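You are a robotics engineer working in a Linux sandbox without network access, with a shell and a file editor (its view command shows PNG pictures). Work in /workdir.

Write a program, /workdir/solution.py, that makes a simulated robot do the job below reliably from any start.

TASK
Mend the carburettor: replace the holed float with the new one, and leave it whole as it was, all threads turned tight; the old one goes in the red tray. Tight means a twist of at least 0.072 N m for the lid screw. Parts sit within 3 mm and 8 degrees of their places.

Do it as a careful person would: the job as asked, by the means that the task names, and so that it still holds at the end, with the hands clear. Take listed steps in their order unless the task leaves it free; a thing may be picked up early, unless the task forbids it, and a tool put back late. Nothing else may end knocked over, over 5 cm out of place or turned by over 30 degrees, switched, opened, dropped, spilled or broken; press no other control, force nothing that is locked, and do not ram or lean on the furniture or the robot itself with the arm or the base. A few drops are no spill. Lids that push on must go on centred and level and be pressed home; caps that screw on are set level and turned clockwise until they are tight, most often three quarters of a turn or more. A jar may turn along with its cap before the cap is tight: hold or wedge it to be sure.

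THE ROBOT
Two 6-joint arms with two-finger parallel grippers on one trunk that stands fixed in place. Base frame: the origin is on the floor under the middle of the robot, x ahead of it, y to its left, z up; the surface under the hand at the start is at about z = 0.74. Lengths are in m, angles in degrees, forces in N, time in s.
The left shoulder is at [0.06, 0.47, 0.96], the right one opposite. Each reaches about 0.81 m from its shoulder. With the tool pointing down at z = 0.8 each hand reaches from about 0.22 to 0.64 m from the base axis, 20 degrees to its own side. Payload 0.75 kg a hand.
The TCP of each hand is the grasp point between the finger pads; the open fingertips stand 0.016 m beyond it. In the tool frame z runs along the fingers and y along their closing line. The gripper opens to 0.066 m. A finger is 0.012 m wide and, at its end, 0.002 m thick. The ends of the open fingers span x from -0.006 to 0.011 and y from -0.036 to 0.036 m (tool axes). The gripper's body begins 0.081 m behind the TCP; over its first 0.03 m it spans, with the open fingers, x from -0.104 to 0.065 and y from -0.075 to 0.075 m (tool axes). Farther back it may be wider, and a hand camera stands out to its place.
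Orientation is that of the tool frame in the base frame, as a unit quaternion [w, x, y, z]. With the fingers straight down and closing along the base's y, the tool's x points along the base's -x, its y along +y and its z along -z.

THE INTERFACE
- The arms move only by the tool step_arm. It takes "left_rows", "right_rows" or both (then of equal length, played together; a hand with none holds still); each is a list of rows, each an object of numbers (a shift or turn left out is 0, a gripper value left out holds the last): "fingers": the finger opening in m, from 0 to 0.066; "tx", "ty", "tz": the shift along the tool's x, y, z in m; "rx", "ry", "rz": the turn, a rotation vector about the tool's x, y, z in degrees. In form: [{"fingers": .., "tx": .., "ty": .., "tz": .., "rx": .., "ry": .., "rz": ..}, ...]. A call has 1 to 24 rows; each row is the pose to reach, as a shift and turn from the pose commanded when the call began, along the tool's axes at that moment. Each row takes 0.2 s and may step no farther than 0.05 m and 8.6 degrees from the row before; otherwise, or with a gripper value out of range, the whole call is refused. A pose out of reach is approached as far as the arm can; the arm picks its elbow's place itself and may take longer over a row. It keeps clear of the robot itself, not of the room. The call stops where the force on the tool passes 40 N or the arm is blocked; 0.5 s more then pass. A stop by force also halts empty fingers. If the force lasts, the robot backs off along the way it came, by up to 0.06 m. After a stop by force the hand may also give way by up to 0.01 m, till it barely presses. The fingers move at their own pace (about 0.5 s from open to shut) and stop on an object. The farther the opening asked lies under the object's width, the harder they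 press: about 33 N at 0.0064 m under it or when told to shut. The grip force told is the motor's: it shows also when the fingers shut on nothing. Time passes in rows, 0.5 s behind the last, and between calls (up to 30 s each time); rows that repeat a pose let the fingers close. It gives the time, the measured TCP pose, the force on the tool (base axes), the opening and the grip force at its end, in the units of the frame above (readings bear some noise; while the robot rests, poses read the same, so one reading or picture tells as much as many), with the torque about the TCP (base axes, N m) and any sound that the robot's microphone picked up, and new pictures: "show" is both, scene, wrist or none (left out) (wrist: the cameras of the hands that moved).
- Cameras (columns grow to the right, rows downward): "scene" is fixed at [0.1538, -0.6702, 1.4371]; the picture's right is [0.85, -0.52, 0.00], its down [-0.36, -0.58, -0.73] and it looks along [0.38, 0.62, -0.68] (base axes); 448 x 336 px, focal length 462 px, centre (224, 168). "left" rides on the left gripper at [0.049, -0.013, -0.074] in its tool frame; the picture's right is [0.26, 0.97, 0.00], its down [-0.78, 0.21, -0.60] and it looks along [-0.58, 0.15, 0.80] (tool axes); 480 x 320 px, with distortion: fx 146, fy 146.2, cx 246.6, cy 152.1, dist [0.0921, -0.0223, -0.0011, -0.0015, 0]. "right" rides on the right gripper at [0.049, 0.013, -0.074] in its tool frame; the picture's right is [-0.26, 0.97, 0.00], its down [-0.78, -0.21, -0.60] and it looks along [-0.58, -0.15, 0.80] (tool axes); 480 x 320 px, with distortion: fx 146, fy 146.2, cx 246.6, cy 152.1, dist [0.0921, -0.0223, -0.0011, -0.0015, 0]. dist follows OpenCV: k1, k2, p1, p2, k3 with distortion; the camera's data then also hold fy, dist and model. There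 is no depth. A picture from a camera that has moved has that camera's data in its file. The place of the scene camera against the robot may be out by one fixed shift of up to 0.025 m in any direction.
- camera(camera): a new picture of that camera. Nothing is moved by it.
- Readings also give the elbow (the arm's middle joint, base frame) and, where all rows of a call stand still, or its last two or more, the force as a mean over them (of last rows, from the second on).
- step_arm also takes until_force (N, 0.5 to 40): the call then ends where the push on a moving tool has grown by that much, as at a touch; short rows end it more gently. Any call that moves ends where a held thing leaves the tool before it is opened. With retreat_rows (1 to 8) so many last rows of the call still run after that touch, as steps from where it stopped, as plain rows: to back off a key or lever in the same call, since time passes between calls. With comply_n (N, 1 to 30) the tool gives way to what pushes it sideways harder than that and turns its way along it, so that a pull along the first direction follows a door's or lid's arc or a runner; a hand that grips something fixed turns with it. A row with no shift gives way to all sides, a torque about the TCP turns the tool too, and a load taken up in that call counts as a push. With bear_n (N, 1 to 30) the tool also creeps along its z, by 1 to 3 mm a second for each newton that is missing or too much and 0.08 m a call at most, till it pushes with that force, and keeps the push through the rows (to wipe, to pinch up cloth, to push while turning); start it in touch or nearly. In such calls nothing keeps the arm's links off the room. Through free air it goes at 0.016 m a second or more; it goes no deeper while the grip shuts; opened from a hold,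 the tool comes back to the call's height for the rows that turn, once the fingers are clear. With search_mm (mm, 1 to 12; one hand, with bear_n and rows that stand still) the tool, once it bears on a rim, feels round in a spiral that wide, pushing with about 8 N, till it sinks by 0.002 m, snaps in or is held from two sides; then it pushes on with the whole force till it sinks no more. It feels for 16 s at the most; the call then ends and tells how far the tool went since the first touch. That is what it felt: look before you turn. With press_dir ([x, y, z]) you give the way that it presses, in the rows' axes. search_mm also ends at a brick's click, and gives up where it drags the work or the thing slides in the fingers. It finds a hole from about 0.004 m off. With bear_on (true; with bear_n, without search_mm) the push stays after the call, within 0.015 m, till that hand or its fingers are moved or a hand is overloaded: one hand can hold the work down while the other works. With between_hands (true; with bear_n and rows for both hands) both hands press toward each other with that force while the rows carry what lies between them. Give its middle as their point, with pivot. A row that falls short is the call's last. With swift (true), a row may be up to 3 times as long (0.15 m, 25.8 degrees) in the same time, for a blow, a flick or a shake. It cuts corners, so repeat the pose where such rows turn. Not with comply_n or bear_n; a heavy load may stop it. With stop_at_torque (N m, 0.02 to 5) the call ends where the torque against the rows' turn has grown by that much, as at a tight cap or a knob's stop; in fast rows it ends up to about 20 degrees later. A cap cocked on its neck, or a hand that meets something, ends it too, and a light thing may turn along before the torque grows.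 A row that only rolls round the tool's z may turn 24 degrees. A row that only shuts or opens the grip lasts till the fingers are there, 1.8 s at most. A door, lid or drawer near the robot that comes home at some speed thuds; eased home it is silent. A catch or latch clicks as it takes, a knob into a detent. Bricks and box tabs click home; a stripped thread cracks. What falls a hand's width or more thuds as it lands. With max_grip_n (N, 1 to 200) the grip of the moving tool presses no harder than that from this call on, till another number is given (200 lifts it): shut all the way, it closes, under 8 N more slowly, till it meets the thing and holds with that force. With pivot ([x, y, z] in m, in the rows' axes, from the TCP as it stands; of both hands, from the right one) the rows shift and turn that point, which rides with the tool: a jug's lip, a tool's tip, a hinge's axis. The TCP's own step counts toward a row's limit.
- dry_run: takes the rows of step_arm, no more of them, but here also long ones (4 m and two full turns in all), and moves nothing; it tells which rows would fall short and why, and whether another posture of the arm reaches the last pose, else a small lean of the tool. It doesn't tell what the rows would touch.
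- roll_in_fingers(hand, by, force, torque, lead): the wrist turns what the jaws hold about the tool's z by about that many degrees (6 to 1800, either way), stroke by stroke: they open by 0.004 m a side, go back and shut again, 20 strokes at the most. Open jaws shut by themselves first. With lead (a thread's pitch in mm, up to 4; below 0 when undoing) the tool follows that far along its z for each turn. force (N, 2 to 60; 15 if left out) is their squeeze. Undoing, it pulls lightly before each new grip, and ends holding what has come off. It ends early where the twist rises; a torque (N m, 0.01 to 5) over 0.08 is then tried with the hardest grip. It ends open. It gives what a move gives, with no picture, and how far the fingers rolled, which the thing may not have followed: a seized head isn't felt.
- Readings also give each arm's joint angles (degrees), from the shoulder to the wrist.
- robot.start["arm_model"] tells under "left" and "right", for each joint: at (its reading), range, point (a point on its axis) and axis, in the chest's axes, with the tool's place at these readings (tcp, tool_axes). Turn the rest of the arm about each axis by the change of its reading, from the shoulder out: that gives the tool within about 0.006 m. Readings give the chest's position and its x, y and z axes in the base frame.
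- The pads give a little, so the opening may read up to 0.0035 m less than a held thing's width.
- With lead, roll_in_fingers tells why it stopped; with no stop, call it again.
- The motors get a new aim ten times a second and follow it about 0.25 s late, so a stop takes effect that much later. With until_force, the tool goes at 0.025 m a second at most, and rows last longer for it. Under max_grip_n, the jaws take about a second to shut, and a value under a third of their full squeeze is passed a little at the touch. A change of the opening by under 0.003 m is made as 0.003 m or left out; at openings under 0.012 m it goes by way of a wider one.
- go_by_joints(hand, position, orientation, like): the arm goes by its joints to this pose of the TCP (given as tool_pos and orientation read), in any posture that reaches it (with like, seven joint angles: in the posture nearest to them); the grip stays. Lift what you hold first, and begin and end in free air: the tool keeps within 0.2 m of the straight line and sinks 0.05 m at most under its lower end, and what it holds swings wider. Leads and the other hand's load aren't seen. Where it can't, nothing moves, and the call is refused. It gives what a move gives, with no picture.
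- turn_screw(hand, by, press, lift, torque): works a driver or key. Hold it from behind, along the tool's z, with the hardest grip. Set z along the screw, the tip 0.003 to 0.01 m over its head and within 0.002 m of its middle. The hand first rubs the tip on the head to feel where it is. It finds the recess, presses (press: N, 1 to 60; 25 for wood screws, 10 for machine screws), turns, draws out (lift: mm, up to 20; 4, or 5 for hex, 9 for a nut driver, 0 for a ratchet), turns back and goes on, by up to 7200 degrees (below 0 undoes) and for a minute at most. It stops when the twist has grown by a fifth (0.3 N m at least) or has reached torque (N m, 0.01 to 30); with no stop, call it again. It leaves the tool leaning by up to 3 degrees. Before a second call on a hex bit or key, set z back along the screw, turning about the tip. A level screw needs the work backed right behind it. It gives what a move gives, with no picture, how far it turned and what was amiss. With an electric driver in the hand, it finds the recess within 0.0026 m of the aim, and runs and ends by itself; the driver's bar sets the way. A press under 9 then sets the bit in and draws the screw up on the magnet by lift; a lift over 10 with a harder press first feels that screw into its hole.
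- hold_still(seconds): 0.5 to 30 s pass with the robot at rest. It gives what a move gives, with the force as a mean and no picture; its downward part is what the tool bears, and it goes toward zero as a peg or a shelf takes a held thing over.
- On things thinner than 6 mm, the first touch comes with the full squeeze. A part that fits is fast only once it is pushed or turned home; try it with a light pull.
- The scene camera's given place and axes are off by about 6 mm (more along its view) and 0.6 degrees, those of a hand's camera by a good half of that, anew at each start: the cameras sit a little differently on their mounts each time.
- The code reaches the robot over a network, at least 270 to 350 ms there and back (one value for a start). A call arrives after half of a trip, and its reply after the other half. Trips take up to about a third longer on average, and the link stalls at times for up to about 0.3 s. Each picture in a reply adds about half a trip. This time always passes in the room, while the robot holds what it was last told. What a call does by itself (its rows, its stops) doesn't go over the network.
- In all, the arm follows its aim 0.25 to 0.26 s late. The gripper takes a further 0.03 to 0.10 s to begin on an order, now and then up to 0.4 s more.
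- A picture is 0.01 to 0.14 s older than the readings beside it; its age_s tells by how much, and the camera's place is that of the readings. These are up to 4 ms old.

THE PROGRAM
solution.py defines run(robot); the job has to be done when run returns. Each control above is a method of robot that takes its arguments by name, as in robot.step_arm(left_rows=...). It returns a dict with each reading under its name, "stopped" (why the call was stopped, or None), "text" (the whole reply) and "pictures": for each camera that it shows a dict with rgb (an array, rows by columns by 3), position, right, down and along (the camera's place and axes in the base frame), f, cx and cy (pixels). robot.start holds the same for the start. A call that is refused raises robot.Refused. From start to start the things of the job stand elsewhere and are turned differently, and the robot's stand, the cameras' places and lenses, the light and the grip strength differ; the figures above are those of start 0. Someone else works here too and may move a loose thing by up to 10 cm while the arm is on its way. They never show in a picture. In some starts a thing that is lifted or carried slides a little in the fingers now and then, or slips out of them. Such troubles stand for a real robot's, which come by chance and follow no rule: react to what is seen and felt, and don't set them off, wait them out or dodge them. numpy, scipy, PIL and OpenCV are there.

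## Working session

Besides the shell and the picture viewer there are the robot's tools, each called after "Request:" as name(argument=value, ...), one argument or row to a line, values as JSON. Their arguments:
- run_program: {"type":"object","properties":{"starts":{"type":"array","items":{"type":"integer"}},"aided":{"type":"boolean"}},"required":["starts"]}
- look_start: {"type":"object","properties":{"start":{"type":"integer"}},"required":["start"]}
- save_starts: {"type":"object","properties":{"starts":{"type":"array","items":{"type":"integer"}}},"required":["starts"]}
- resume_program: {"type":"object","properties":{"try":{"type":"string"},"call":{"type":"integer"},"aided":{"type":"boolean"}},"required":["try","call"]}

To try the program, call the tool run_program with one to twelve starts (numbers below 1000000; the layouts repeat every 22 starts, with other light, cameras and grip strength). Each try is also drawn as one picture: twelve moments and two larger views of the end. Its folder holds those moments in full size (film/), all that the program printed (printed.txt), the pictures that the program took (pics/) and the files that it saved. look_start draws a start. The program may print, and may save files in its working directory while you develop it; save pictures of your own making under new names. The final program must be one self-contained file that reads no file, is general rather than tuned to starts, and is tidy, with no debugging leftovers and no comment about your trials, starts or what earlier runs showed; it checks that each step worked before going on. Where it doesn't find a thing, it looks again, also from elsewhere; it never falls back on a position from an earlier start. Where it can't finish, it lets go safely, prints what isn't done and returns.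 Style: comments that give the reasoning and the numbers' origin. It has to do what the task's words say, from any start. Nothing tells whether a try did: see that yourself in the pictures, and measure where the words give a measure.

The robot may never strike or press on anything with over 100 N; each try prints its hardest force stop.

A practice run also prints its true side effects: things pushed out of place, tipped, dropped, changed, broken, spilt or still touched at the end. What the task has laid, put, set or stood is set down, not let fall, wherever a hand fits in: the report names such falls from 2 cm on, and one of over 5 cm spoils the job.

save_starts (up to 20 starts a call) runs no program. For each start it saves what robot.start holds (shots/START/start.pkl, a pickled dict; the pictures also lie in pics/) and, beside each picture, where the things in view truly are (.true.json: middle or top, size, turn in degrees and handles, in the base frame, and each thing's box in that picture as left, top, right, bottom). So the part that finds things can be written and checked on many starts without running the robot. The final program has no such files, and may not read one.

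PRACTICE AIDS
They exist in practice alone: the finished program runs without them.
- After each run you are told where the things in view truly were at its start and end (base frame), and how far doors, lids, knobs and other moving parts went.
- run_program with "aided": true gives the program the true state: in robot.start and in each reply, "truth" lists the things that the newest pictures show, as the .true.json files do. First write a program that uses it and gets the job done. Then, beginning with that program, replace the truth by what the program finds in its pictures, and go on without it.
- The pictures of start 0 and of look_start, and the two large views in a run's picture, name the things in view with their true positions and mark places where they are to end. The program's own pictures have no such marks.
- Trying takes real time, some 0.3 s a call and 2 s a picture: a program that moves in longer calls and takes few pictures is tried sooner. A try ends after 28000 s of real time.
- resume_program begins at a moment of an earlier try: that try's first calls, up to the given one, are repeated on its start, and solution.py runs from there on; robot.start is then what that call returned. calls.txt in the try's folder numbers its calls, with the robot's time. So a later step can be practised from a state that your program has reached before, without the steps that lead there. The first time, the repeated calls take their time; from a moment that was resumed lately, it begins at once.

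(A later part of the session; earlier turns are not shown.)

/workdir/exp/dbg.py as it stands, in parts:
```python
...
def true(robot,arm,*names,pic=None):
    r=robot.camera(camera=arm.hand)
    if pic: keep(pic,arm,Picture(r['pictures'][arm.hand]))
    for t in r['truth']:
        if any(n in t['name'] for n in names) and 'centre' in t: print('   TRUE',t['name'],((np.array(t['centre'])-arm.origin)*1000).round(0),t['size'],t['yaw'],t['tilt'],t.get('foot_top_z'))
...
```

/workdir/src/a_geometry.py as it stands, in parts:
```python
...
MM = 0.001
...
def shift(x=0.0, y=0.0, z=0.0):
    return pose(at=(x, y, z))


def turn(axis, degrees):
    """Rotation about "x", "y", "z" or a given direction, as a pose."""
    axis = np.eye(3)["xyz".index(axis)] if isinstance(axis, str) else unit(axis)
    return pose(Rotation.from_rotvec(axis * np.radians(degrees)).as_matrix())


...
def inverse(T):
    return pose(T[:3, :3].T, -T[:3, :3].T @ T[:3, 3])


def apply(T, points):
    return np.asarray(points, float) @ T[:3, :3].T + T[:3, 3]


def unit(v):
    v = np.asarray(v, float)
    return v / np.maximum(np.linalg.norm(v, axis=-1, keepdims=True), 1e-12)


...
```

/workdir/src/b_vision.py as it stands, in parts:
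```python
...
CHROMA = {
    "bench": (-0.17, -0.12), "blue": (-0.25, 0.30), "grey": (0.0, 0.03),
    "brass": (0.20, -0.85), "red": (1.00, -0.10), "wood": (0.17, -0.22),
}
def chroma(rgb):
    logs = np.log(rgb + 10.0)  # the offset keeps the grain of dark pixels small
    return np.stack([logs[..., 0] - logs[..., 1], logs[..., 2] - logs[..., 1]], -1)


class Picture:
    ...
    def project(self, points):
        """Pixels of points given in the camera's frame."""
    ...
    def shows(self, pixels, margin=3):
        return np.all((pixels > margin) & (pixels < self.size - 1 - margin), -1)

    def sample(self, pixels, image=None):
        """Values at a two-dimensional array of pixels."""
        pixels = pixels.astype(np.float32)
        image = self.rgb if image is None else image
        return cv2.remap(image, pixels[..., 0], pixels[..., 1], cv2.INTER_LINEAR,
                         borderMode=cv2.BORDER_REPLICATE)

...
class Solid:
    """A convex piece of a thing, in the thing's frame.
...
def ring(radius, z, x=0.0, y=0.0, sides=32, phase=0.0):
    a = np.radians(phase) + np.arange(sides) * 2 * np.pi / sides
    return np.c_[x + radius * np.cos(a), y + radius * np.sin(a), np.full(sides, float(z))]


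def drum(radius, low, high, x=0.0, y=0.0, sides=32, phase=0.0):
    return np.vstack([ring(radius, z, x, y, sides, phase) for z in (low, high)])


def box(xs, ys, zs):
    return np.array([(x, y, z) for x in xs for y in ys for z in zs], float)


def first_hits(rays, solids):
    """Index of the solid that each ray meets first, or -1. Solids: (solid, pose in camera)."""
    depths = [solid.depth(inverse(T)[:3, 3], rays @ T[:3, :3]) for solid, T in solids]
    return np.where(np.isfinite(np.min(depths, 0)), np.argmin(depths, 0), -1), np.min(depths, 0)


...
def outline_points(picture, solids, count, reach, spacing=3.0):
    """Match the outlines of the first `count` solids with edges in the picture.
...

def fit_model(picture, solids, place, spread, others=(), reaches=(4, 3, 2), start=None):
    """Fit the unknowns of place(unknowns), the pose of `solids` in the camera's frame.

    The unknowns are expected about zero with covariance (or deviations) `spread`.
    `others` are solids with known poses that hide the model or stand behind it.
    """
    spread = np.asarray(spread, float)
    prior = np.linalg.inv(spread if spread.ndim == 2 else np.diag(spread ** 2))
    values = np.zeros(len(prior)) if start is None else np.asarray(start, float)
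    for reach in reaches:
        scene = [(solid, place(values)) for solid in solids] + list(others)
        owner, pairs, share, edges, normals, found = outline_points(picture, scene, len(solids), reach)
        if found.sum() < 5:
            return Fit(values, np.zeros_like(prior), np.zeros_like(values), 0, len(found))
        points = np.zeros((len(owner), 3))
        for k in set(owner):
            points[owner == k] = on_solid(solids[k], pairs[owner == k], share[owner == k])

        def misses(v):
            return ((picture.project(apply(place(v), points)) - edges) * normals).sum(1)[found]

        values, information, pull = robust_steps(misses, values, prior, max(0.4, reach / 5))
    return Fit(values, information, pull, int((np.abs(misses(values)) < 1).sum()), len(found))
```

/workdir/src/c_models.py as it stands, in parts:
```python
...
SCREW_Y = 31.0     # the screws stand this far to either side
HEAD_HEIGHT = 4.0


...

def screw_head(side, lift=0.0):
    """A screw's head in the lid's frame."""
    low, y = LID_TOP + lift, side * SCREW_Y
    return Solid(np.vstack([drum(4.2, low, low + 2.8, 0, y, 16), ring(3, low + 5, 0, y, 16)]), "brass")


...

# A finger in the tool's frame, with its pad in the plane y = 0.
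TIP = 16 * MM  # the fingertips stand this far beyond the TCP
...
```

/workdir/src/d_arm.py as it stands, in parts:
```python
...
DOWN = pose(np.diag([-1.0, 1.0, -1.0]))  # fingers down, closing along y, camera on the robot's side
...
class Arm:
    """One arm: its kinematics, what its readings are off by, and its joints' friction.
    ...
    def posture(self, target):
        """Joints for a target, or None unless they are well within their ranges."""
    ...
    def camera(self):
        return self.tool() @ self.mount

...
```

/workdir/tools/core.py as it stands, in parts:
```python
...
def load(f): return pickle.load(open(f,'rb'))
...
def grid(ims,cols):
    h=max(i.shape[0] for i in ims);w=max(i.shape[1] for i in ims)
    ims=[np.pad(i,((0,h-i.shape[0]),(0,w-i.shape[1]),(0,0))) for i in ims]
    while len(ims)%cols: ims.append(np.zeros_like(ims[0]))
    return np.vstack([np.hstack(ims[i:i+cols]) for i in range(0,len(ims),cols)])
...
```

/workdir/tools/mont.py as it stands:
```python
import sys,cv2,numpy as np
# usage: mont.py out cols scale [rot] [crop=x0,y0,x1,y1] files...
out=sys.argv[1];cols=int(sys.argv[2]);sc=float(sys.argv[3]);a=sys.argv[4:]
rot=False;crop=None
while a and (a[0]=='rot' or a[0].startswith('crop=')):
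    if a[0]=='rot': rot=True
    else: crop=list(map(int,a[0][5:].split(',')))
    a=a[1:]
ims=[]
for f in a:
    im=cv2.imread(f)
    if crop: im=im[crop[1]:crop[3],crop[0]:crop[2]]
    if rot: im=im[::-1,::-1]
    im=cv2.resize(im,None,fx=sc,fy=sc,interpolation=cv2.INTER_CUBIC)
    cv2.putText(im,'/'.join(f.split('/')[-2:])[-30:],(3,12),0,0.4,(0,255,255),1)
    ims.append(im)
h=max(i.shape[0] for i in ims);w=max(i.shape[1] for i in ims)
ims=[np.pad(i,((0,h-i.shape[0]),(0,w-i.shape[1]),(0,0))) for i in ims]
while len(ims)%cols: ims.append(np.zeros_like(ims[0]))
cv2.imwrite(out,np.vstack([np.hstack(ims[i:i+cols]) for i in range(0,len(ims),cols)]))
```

View /workdir/view/a.png

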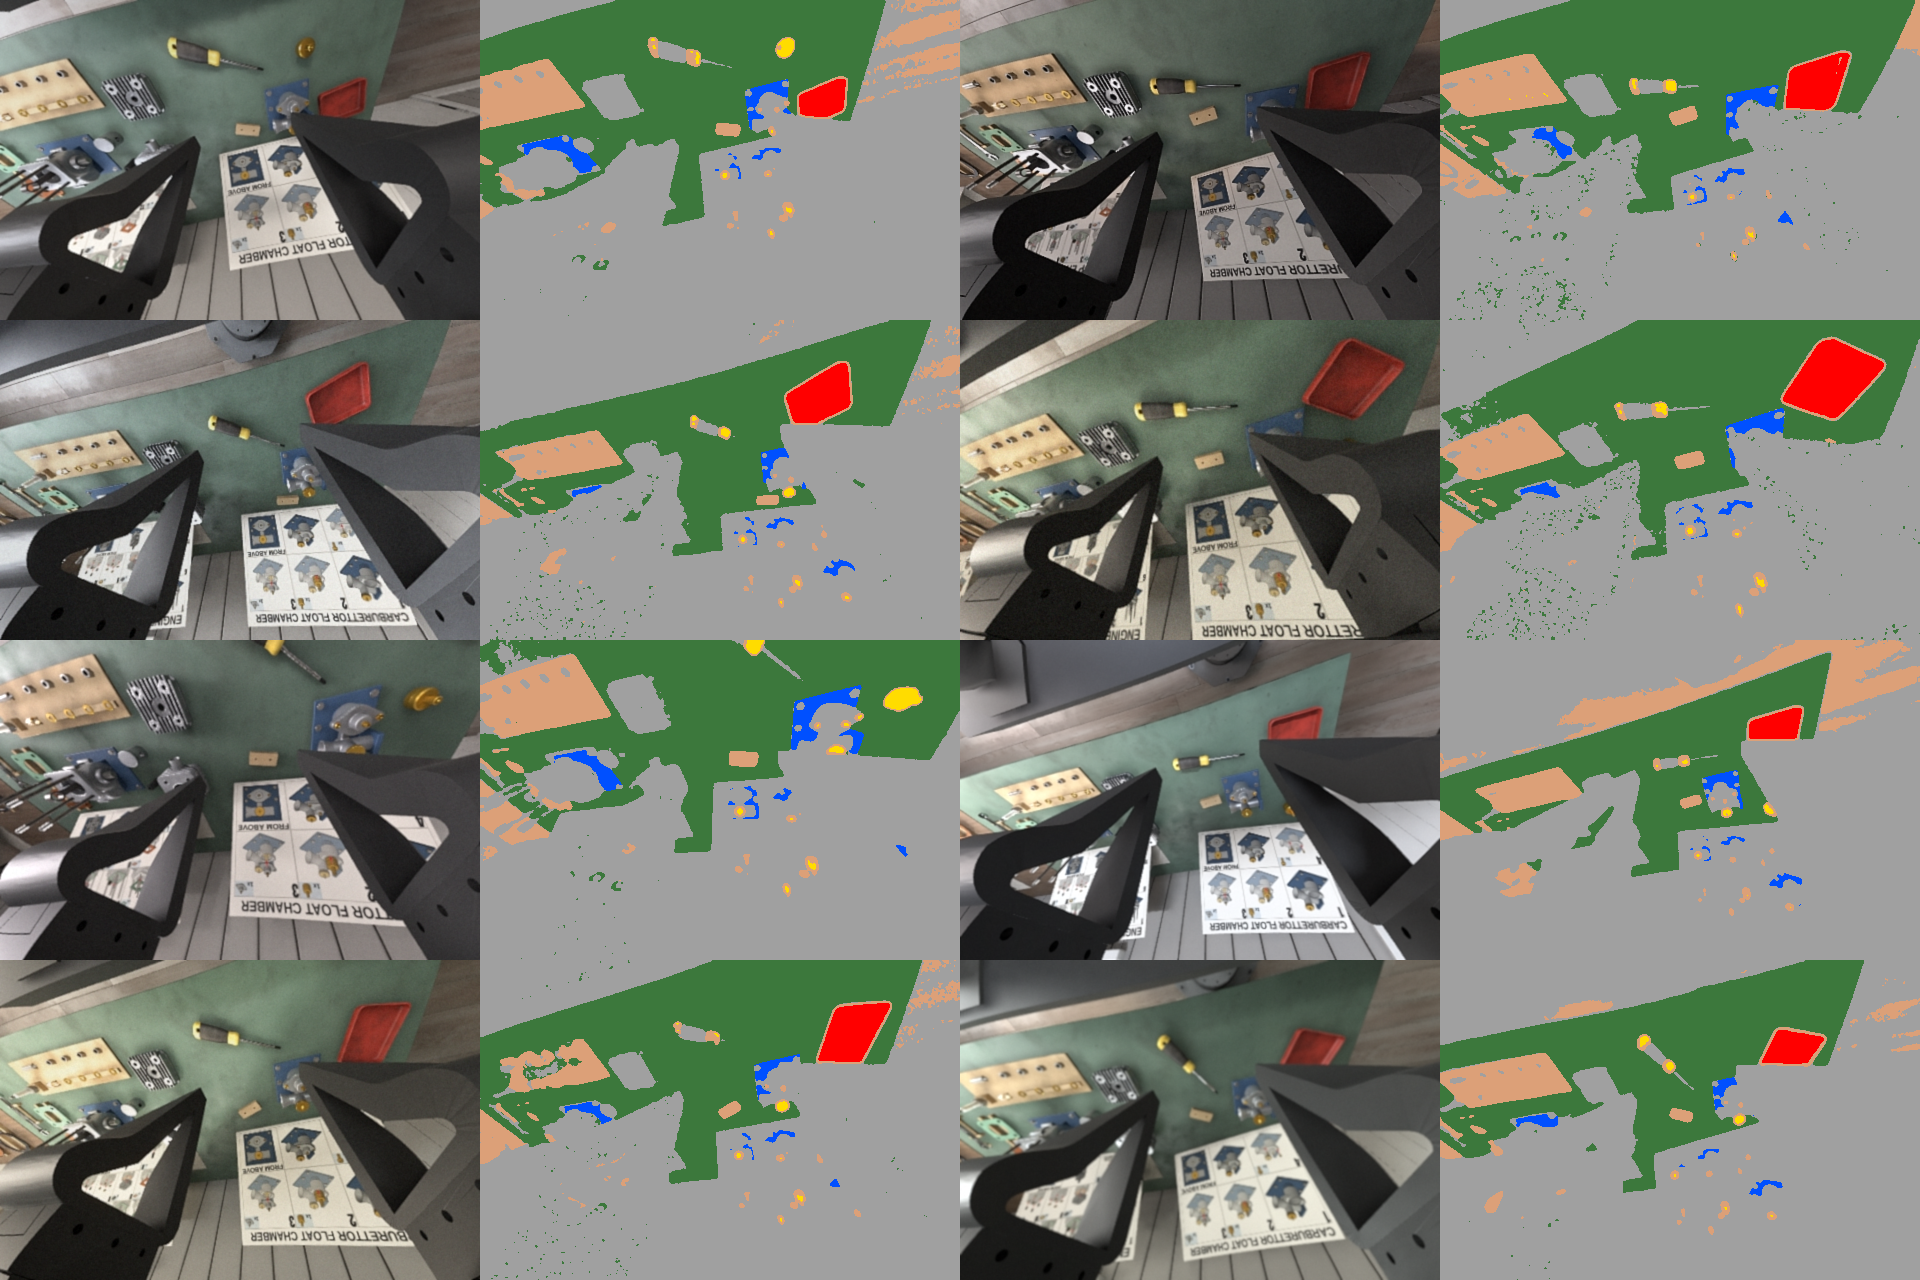

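```bash
cd /workdir; cat > tools/t7.py <<'EOF'
exec(open('tools/core.py').read())
import json
class R: pass
def lean(arm,p,pad):
    b=np.array(p[:2])-arm.pivots[0,:2]; yaw=np.degrees(np.arctan2(b[1],b[0]))
    for l in range(0,60,2):
        if arm.posture(shift(*p)@turn('z',yaw)@turn('y',-l)@DOWN@shift(*-np.array(pad))) is not None: return l
    return 99
for s in range(20):
    st=load(f'shots/{s}/start.pkl'); r=R(); r.start=st
    A={h:Arm(r,h) for h in('right','left')}
    T={}
    for c in('scene','left','right'):
        j=json.load(open(f'shots/{s}/pics/000_{c}.true.json'))
        for t in (j if isinstance(j,list) else j.get('things',j)):
            if 'centre' in t or 'middle' in t: T[t['name']]=t
    g=lambda n:np.array(T[n].get('centre',T[n].get('middle')))[:2]
    c=g('float chamber lid'); out=f'{s:2d} {c}'
    for n,p,z,pad in [('scrR',c+(0,-.031),.09,(.003,0,.014)),('scrL',c+(0,.031),.09,(.003,0,.014)),('carb',c,.115,(.002,0,.009)),('float',g('new float'),.06,(.002,0,.009)),('tray',g('red tray'),.07,(.002,0,.009)),('block',g('screw block'),.035,(.003,0,.014))]:
        out+=f' {n} '+'/'.join(f'{lean(a,np.r_[p,z],pad):2d}' for a in A.values())
    print(out,'| block',((g('screw block')-c)*1000).round(),T['screw block']['yaw'],'leaf',((g('carburettor leaflet')-c)*1000-(96,0)).round() if 'carburettor leaflet' in T else None)
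EOF
python tools/t7.py
```

```text
 0 [ 0.433 -0.14 ] scrR  0/44 scrL  0/26 carb  0/36 float  0/10 tray 10/ 8 block  0/99 | block [  61. -117.] -110.0 leaf [123. -16.]
 1 [ 0.483 -0.09 ] scrR  0/38 scrL  0/24 carb  0/32 float 99/ 2 tray 16/ 0 block  0/99 | block [   0. -161.] -81.0 leaf [173. -30.]Traceback (most recent call last):
  File "/workdir/tools/t7.py", line 19, in <module>
    for n,p,z,pad in [('scrR',c+(0,-.031),.09,(.003,0,.014)),('scrL',c+(0,.031),.09,(.003,0,.014)),('carb',c,.115,(.002,0,.009)),('float',g('new float'),.06,(.002,0,.009)),('tray',g('red tray'),.07,(.002,0,.009)),('block',g('screw block'),.035,(.003,0,.014))]:
                                                                                                                                                                                                                              ~^^^^^^^^^^^^^^^
  File "/workdir/tools/t7.py", line 17, in <lambda>
    g=lambda n:np.array(T[n].get('centre',T[n].get('middle')))[:2]
                        ~^^^
KeyError: 'screw block'
```

```bash
cd /workdir; grep -o "screw block middle[^;]*" -r runs/*_start2/ | head -3; ls runs/004_start2 runs/030_start2; python - <<'EOF'
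exec(open('tools/core.py').read())
st=load('shots/2/start.pkl')
ims=[cv2.resize(st['pictures'][c]['rgb'][:,:,::-1],None,fx=2,fy=2,interpolation=cv2.INTER_CUBIC) for c in ('right','left','scene')]
cv2.imwrite('view/a.png',grid(ims,2))
EOF
sed -i "s/g=lambda n:np.array(T\[n\].get('centre',T\[n\].get('middle')))\[:2\]/T.setdefault('screw block',dict(centre=[.57,0,0],yaw=0)); g=lambda n:np.array(T[n].get('centre',T[n].get('middle')))[:2]/" tools/t7.py; python tools/t7.py
```

```text
runs/004_start2:
calls.txt
carb00.pkl
carb00.png
carb01.pkl
carb01.png
carb02.pkl
carb02.png
carb03.pkl
carb03.png
carb04.pkl
carb04.png
carb05.pkl
carb05.png
carb06.pkl
carb06.png
carb07.pkl
carb07.png
carb08.pkl
carb08.png
carb09.pkl
carb09.png
carb10.pkl
carb10.png
carb11.pkl
carb11.png
carb12.pkl
carb12.png
carb13.pkl
carb13.png
carb14.pkl
carb14.png
carb15.pkl
carb15.png
carb16.pkl
carb16.png
carb17.pkl
carb17.png
carb18.pkl
carb18.png
film
film.png
fing00.pkl
fing00.png
fing08.pkl
fing08.png
fing20.pkl
fing20.png
fing35.pkl
fing35.png
fing50.pkl
fing50.png
fing66.pkl
fing66.png
pics
printed.txt
solution.py

runs/030_start2:
calls.txt
film
film.png
pics
printed.txt
solution.py
 0 [ 0.433 -0.14 ] scrR  0/44 scrL  0/26 carb  0/36 float  0/10 tray 10/ 8 block  0/99 | block [  61. -117.] -110.0 leaf [123. -16.]
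 1 [ 0.483 -0.09 ] scrR  0/38 scrL  0/24 carb  0/32 float 99/ 2 tray 16/ 0 block  0/99 | block [   0. -161.] -81.0 leaf [173. -30.]
 2 [0.483 0.06 ] scrR 16/ 6 scrL 30/ 0 carb 24/ 0 float 99/ 0 tray 20/ 0 block 30/30 | block [ 87. -60.] 0 leaf None
 3 [ 0.433 -0.04 ] scrR  0/18 scrL  0/ 4 carb  0/12 float 44/ 0 tray 12/ 0 block  0/99 | block [  22. -152.] -90.0 leaf [155. -65.]
 4 [ 0.483 -0.19 ] scrR  0/99 scrL  0/52 carb  0/99 float  0/26 tray  0/ 0 block  0/99 | block [  64. -168.] -103.0 leaf [141. -59.]
 5 [ 0.533 -0.19 ] scrR  0/99 scrL  0/99 carb  0/99 float 12/38 tray  0/ 6 block  0/99 | block [  39. -137.] -108.0 leaf None
 6 [ 0.483 -0.19 ] scrR  0/99 scrL  0/52 carb  0/99 float 22/14 tray  0/ 8 block  0/99 | block [   5. -162.] -100.0 leaf [137.  -1.]
 7 [ 0.483 -0.09 ] scrR  0/38 scrL  0/24 carb  0/32 float 99/28 tray  4/ 0 block  0/99 | block [  43. -106.] -84.0 leaf None
 8 [ 0.483 -0.09 ] scrR  0/38 scrL  0/24 carb  0/32 float 22/ 4 tray  0/ 0 block  0/99 | block [   9. -200.] -101.0 leaf None
 9 [ 0.533 -0.19 ] scrR  0/99 scrL  0/99 carb  0/99 float 24/36 tray  4/16 block  0/99 | block [  74. -134.] -87.0 leaf None
10 [ 0.483 -0.09 ] scrR  0/38 scrL  0/24 carb  0/32 float 42/ 8 tray  0/ 0 block  0/99 | block [  89. -165.] -97.0 leaf None
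11 [ 0.433 -0.09 ] scrR  0/30 scrL  0/14 carb  0/22 float  0/ 0 tray 14/ 0 block  0/99 | block [  20. -160.] -63.0 leaf None
12 [ 0.433 -0.09 ] scrR  0/30 scrL  0/14 carb  0/22 float 30/12 tray  8/ 0 block  0/99 | block [  88. -142.] -67.0 leaf [165.   3.]
13 [ 0.483 -0.14 ] scrR  0/58 scrL  0/36 carb  0/44 float  0/20 tray 16/ 4 block  0/99 | block [  21. -168.] -92.0 leaf [127.   8.]
14 [ 0.433 -0.09 ] scrR  0/30 scrL  0/14 carb  0/22 float 28/ 0 tray  0/ 0 block  0/99 | block [  12. -190.] -72.0 leaf [115. -41.]
15 [ 0.483 -0.19 ] scrR  0/99 scrL  0/52 carb  0/99 float 22/18 tray  0/ 8 block  0/99 | block [  53. -134.] -96.0 leaf [114.  -9.]
16 [ 0.483 -0.14 ] scrR  0/58 scrL  0/36 carb  0/44 float 28/20 tray  0/ 0 block  0/99 | block [  22. -115.] -81.0 leaf [155. -14.]
17 [ 0.483 -0.14 ] scrR  0/58 scrL  0/36 carb  0/44 float 22/18 tray  0/ 4 block  0/99 | block [   4. -114.] -111.0 leaf None
18 [ 0.433 -0.09 ] scrR  0/30 scrL  0/14 carb  0/22 float 22/ 0 tray  0/ 0 block  0/99 | block [129. -87.] -90.0 leaf None
19 [0.433 0.01 ] scrR  0/ 6 scrL 10/ 0 carb  4/ 0 float 99/ 0 tray 28/ 0 block  0/99 | block [  59. -163.] -118.0 leaf None
```

View /workdir/view/a.png

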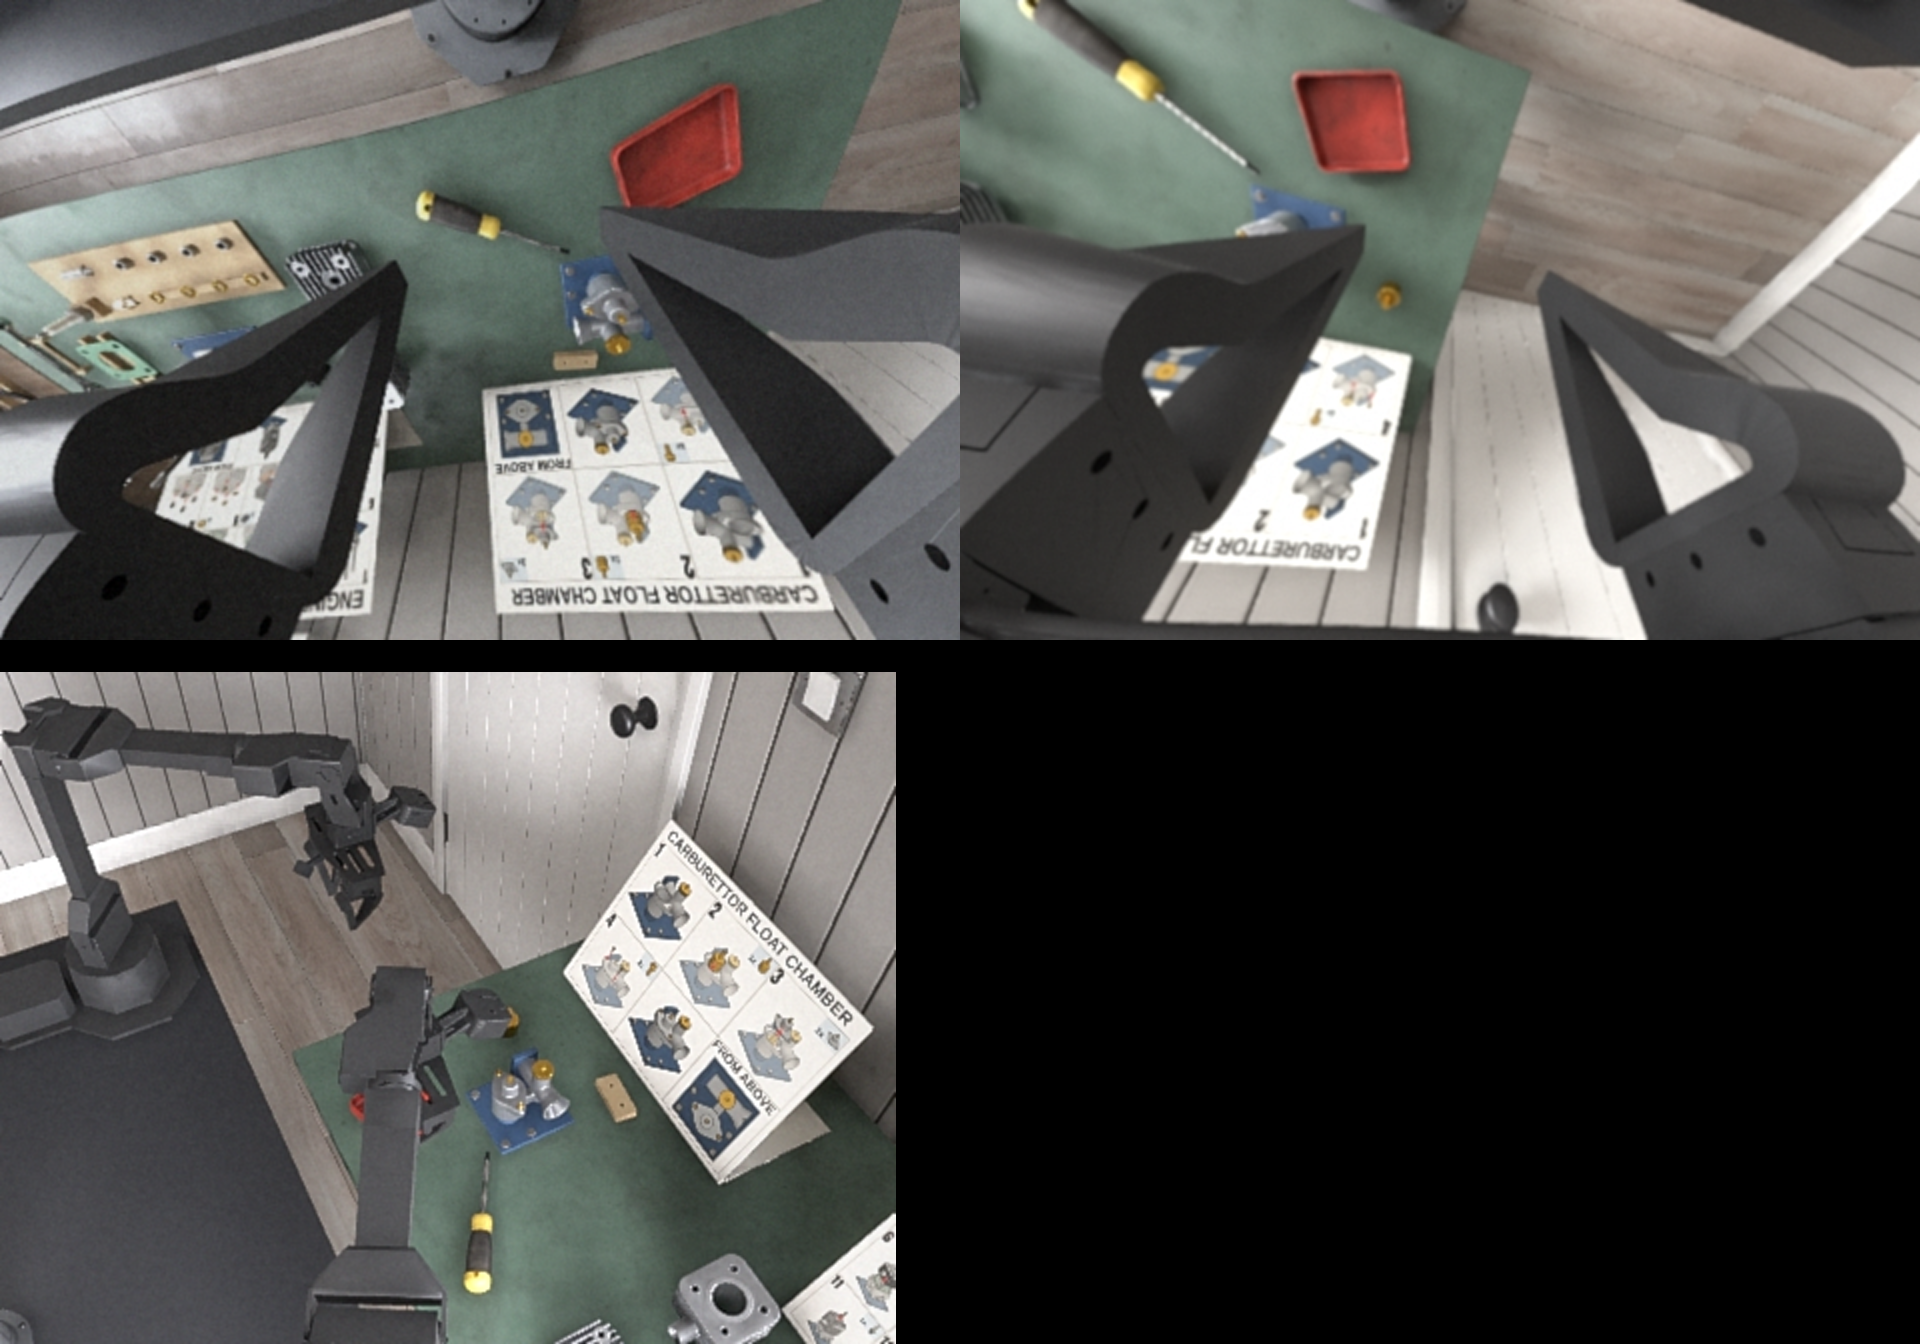

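```bash
cd /workdir; python - <<'EOF'
import re
p='src/b_vision.py'; s=open(p).read()
s=s.replace('''def fit_model(picture, solids, place, spread, others=(), reaches=(4, 3, 2), start=None):''','''def fit_model(picture, solids, place, spread, others=(), reaches=(4, 3, 2), spacing=3.0):''')
s=s.replace('''    values = np.zeros(len(prior)) if start is None else np.asarray(start, float)
''','''    values = np.zeros(len(prior))
''')
s=s.replace("outline_points(picture, scene, len(solids), reach)","outline_points(picture, scene, len(solids), reach, spacing)")
s+='''

def colour_names(picture, camera):
    """For each pixel, the key of CHROMA that it comes nearest to.

    The colour cast is taken from the bench, which fills most of the view under the camera.
    """
    shades = chroma(cv2.GaussianBlur(picture.rgb, (0, 0), 0.7))
    steps = np.arange(-0.25, 0.25, 0.01)
    ground = np.stack(np.meshgrid(steps, steps, [0.0]), -1).reshape(-1, 3) + np.r_[camera[:2, 3], 0]
    pixels = picture.project(apply(inverse(camera), ground))
    samples = picture.sample(pixels[None], shades)[0][picture.shows(pixels)]
    samples = samples[samples.sum(1) < -0.08]  # greenish ones only
    bench = np.array(CHROMA["bench"])
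    for radius in (0.2, 0.12, 0.07, 0.07):
        near = np.linalg.norm(samples - bench, axis=1) < radius
        if near.any():
            bench = np.median(samples[near], 0)
    palette = np.array(list(CHROMA.values())) - CHROMA["bench"] + bench
    return np.array(list(CHROMA))[np.argmin(np.linalg.norm(shades[:, :, None] - palette, axis=3), 2)]


def patches(picture, camera, mask, height, gap=1):
    """Lay each patch of a mask on a level plane: gives its pose (x along it), length and width.

    Patches less than `gap` pixels apart count as one.
    """
    mask = cv2.morphologyEx(mask.astype(np.uint8), cv2.MORPH_OPEN, np.ones((3, 3), np.uint8))
    count, index = cv2.connectedComponents(cv2.dilate(mask, np.ones((gap, gap), np.uint8)))
    for k in range(1, count):
        rays = picture.rays(np.argwhere((index == k) & (mask > 0))[:, ::-1]) @ camera[:3, :3].T
        if len(rays) >= 15 and unit(rays)[:, 2].max() < -0.15:
            points = camera[:3, 3] + rays * (height - camera[2, 3]) / rays[:, 2:]
            (x, y), (length, width), yaw = cv2.minAreaRect(points[:, :2].astype(np.float32))
            if width > length:
                length, width, yaw = width, length, yaw + 90
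            yield shift(x, y) @ turn("z", yaw), length, width


def colour_share(picture, names, solids, count):
    """How much of what should be in sight of the first `count` solids has their colour."""
    points = np.vstack([apply(T, s.points.mean(0) + share * (s.points - s.points.mean(0)))
                        for s, T in solids[:count] for share in (0.4, 0.8)])
    pixels = picture.project(points)
    pixels = pixels[picture.shows(pixels) & (points[:, 2] > 0)]
    if len(pixels) == 0:
        return 0.0
    owner, _ = first_hits(picture.rays(pixels), solids)
    own = (owner >= 0) & (owner < count)
    columns, rows = pixels[own].round().astype(int).T
    return np.sum(names[rows, columns] == [solids[k][0].colour for k in owner[own]]) / max(own.sum(), 1)
'''
open(p,'w').write(s)

p='src/c_models.py'; s=open(p).read()
a=s.index('def screw_head'); b=s.index('# A finger in')
s=s[:a]+'''# A screw's frame lies in the under face of its head.
SHANK = 10.0
SCREW = [Solid(np.vstack([drum(4.1, 0, 2.8, sides=24), ring(3, 4.9, sides=24)]), "brass"),
         Solid(drum(2.2, -SHANK, 0, sides=16), "brass")]

# The frames of these lie in their under faces.
FLOAT = [Solid(np.vstack([ring(15.5, 0), drum(17, 1.5, 24.5), ring(15.5, 26)]), "brass"),
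         Solid(drum(5.2, 26, 47), "brass")]
DULL_FLOAT = [Solid(s.points / MM) for s in FLOAT]
CHAMBER_FLOOR = 30.0
TRAY = [Solid(np.vstack([box((-55, 55), (-41, 41), (0, 22)), box((-51, 51), (-45, 45), (0, 22))]), "red")]
TRAY_FLOOR = 4.0
BLOCK_TOP = 12.0
BLOCK = [Solid(np.vstack([box((-35, 35), (-13.5, 13.5), (0, BLOCK_TOP)),
                          box((-32.5, 32.5), (-16, 16), (0, BLOCK_TOP))]), "wood")]
BLOCK_HOLE = 18.0  # its two holes lie this far from its middle


def moved(solids, T):
    return [Solid(apply(T, s.points) / MM, s.colour, s.outline) for s in solids]


'''+s[b:]
s=s.replace("HEAD_HEIGHT = 4.0\n","SPIGOT = 4.0       # how far the lid reaches into the chamber\n")
open(p,'w').write(s)
EOF
sed -n 1,60p src/c_models.py; cat runs/029_start0/printed.txt | tail -45 | cut -c1-200
```

```text
# -------------------------------------------------------------------- models
# Sizes in mm, measured by fitting these shapes to close pictures from many sides.
# The work frame has its origin on the bench under the middle of the float
# chamber, x toward the brass cap, y along the lid's two screws and z up.

RIM = 64.0         # top of the chamber's flange, where the lid lies
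LID_TOP = 5.0      # above the rim: the face under the screw heads
BOSS_TOP = 25.0    # above the rim: the boss that the lid is lifted by
SCREW_Y = 31.0     # the screws stand this far to either side
SPIGOT = 4.0       # how far the lid reaches into the chamber


def diamond(radius, ear, low, high):
    return np.vstack([drum(radius, low, high)] + [drum(ear, low, high, 0, y, 16) for y in (-SCREW_Y, SCREW_Y)])


def pipe(*stations):
    """Part of the air passage, along y, from (radius, y) stations."""
    return np.vstack([ring(r, y, 52, 46, 16)[:, [0, 2, 1]] for r, y in stations])


BODY = [
    Solid(box((-36, 81), (-51.9, 61.2), (0, 4.7)), "blue"),
    *[Solid(drum(5.9, 4.7, 8.8, x, y, 12), "grey") for x in (-25.5, 15.6) for y in (-41.5, 51)],
    Solid(box((32.8, 71.8), (42.5, 51.4), (4.7, 64)), "blue"),
    Solid(drum(15, 4.7, 26), "blue", outline=False),
    Solid(drum(23.2, 25.4, 53), "grey"),
    Solid(diamond(23.5, 6.7, 53, RIM), "grey"),
    Solid(drum(14.8, 80.1, 86.8, 52.1, -0.3), "brass"),
    Solid(drum(2.8, 86, 99, 52, 0, 8), "brass", outline=False),
    Solid(drum(12.5, 45, 81, 52, 0, 16), "grey", outline=False),
    Solid(pipe((15.5, 42), (15.5, -25))),
    Solid(pipe((15.5, -22), (21, -44))),
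    Solid(box((15, 45), (-9, 9), (30, 52))),
]

# The lid's frame lies in its under face.
LID = [
    Solid(diamond(23.5, 7, 0, LID_TOP), "grey"),
    Solid(drum(11.5, LID_TOP, BOSS_TOP), "grey"),
    Solid(drum(3.5, BOSS_TOP, 36, sides=16), "brass", outline=False),
]
SEAT = shift(z=RIM * MM)


# A screw's frame lies in the under face of its head.
SHANK = 10.0
SCREW = [Solid(np.vstack([drum(4.1, 0, 2.8, sides=24), ring(3, 4.9, sides=24)]), "brass"),
         Solid(drum(2.2, -SHANK, 0, sides=16), "brass")]

# The frames of these lie in their under faces.
FLOAT = [Solid(np.vstack([ring(15.5, 0), drum(17, 1.5, 24.5), ring(15.5, 26)]), "brass"),
         Solid(drum(5.2, 26, 47), "brass")]
DULL_FLOAT = [Solid(s.points / MM) for s in FLOAT]
CHAMBER_FLOOR = 30.0
TRAY = [Solid(np.vstack([box((-55, 55), (-41, 41), (0, 22)), box((-51, 51), (-45, 45), (0, 22))]), "red")]
TRAY_FLOOR = 4.0
BLOCK_TOP = 12.0
TRY 3
see None 100 101 True corr [-0.1   0.29  0.11] 0.08 tool [ -2.2 -29.  100. ] rot [  0.2  -0.1 109.8]
   screw 37 47 [-2.29 -0.12 -0.49] 5.8 tip [ 1.92 -0.12 25.95]
   settled True 8 [-0.3  0.1  3.2]
   down [-1.8 -1.1 -3.5] [0.  0.7 6.1] None
   p3 [ -1.5 -33.2  77.5] 7.7  r lid [ 0.  0. 81.] y-92.0 t0 | screw [ -2. -32.  73.] y-53.0 t0 | block [  61. -117.    6.] y-110.0 t0
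   down2 [ 0.3  0.1 -6.5] [-6.2 -4.7  7.7] None
   None [  0.5 -31.9  74.5] 7.7  r lid [ 0.  0. 81.] y-91.0 t0 | screw [  0. -31.  70.] y-53.0 t0 | block [  61. -117.    6.] y-110.0 t0
   None [ -0.5 -31.9  83.8] 7.7  r lid [ 0.  0. 81.] y-91.0 t0 | screw [ -1. -31.  80.] y-52.0 t0 | block [  61. -117.    6.] y-110.0 t0
TRY 4
see None 101 101 True corr [ 0.17 -0.5   0.03] 0.15 tool [  1.3 -28.  102.6] rot [ -0.   -0.3 110.1]
   screw 36 47 [-2.13 -0.09 -0.44] 4.6 tip [ 1.84 -0.09 26.02]
   settled True 13 [-0.1 -0.3  3.5]
   down [-1.7 -1.4 -3.8] [-0.8  0.   4.8] None
   p4 [ -1.3 -33.4  77.2] 7.7  r lid [ 0.  0. 81.] y-92.0 t0 | screw [ -2. -32.  73.] y-52.0 t1 | block [  61. -117.    6.] y-110.0 t0
   down2 [ 0.3 -0.2 -6.7] [-0.6 -1.5  7.8] None
   None [  0.6 -32.3  74.4] 7.7  r lid [ 0.  0. 81.] y-92.0 t0 | screw [  0. -31.  70.] y-51.0 t0 | block [  61. -117.    6.] y-110.0 t0
CHECKPOINT in 340
   q0 [  0.6 -32.2  72.1] 14.1  r lid [ 0.  0. 81.] y-91.0 t0 | screw [  0. -31.  70.] y-51.0 t0 | block [  61. -117.    6.] y-110.0 t0
see q1 106 117 True corr [-0.29  0.08  0.12] 0.12 tool [ -2.5 -28.  102.6] rot [ -0.   -0.  110.1]
   None [ -1.5 -30.9  88.6] 13.8  r lid [ 0.  0. 81.] y-91.0 t0 | screw [ 0. 31. 70.] y174.0 t0 | screw [  0. -31.  70.] y-51.0 t0 | block [  61. -117.    6.] y-110.0 t0
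go [ -1.  -28.2  89.5] rot [  0.   0. 110.] first miss [-0.81 -0.06  0.77] [ 0.22 -0.01 -0.05] final [0.29 0.47 0.93] [0.01 0.35 0.06] False 14.7
0 0.008 [  2.6 -29.1  88.5] rot [-0.1 -1.3 45. ] None [(-142.0, 0.803)]
1 0.008 [  2.3 -28.8  89. ] rot [-0.4 -1.2 44.9] None [(127.0, 0.803)]
2 0.008 [  1.8 -29.2  88.6] rot [-0.3 -0.9 45.4] None [(37.0, 0.802)]
3 0.008 [  2.2 -28.9  88.9] rot [-0.2 -1.  45.5] None [(-53.0, 0.802)]
4 0.008 [  2.5 -28.3  89. ] rot [ 0.  -1.2 45.9] None [(-142.0, 0.802)]
5 0.008 [  2.3 -28.8  88.9] rot [ 0.2 -1.1 45.9] None [(125.0, 0.802)]
6 0.008 [  2.7 -28.3  88.8] rot [ 0.2 -1.2 45.6] None [(32.0, 0.802)]
7 0.0077 [  2.1 -29.   90.3] rot [-0.3 -1.1 45.3] None [(-58.0, 0.801)]
8 0.008 [  2.2 -28.9  87.2] rot [-0.3 -1.1 45.2] None [(-149.0, 0.801)]
9 0.008 [  2.3 -28.5  87.3] rot [-0.1 -1.2 45.9] None [(122.0, 0.801)]
10 0.008 [  2.1 -28.4  87.7] rot [ 0.  -1.1 46. ] None [(33.0, 0.801)]
11 0.008 [  2.4 -28.7  87.9] rot [-0.3 -1.3 45.8] None [(-57.0, 0.801)]
12 0.008 [  1.6 -29.   87.1] rot [-0.8 -1.1 45.5] None [(-146.0, 0.8)]
13 0.008 [  1.7 -28.8  87. ] rot [-0.8 -1.1 45.2] None [(124.0, 0.8)]
14 0.008 [  1.8 -29.1  86.5] rot [-0.8 -1.2 45.4] None [(34.0, 0.8)]
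15 0.008 [  1.9 -28.6  86.9] rot [-0.5 -1.2 45.4] None [(-55.0, 0.8)]
16 0.008 [  1.9 -29.4  86.9] rot [-0.8 -1.1 45. ] None [(-145.0, 0.8)]
17 0.008 [  2.2 -28.7  87.1] rot [-0.5 -1.2 45.9] None [(126.0, 0.799)]
18 0.0077 [  2.1 -28.7  87.4] rot [-0.5 -1.2 45.6] None [(36.0, 0.799)]
19 0.0077 [  2.3 -28.7  87.1] rot [-0.3 -1.2 45.2] None [(-42.0, 0.799)]
20 0.008 [  1.4 -29.8  87.5] rot [-0.3 -0.8 45.2] None [(-44.0, 0.799)]
21 0.008 [  2.1 -29.2  87.1] rot [-0.3 -0.8 44.9] None [(-44.0, 0.799)]
22 0.008 [ -2.4 -28.6  87.1] rot [ -0.6   0.7 134.3] stopped in row 2 (right hand): the torque grew by the amount asked; the commanded pose is now the measured one [(-44.0, 0.799)]
```

```bash
cd /workdir; ls runs/027_start0 runs/029_start0 runs/019_start0 | tr '\n' ' '; python tools/mont.py view/a.png 4 1 runs/019_start0/{a1,b140,b2,b4,c1,c4,c6,c9,d1,d4,d7,d9}.png
```

```text
runs/019_start0: a0.pkl a0.png a1.pkl a1.png a2.pkl a2.png a3.pkl a3.png b1.pkl b1.png b100.pkl b100.png b125.pkl b125.png b140.pkl b140.png b2.pkl b2.png b3.pkl b3.png b4.pkl b4.png b5.pkl b5.png b6.pkl b6.png b7.pkl b7.png c0.pkl c0.png c1.pkl c1.png c2.pkl c2.png c3.pkl c3.png c4.pkl c4.png c5.pkl c5.png c6.pkl c6.png c7.pkl c7.png c8.pkl c8.png c9.pkl c9.png calls.txt cp_lidon.pkl cp_lidover.pkl cp_over.pkl cp_swapped.pkl d0.pkl d0.png d1.pkl d1.png d2.pkl d2.png d3.pkl d3.png d4.pkl d4.png d5.pkl d5.png d6.pkl d6.png d7.pkl d7.png d8.pkl d8.png d9.pkl d9.png film film.png pics printed.txt solution.py  runs/027_start0: b0.pkl b0.png b1.pkl b1.png b2.pkl b2.png b3.pkl b3.png b4.pkl b4.png b5.pkl b5.png b6.pkl b6.png calls.txt cp_screw.pkl film film.png pics printed.txt s0.pkl s0.png s1.pkl s1.png s2.pkl s2.png s3.pkl s3.png s4.pkl s4.png s5.pkl s5.png s6.pkl s6.png s7.pkl s7.png solution.py  runs/029_start0: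 calls.txt cp_in.pkl film film.png p0.pkl p0.png p1.pkl p1.png p2.pkl p2.png p3.pkl p3.png p4.pkl p4.png pics printed.txt q0.pkl q0.png q1.pkl q1.png solution.py 
```

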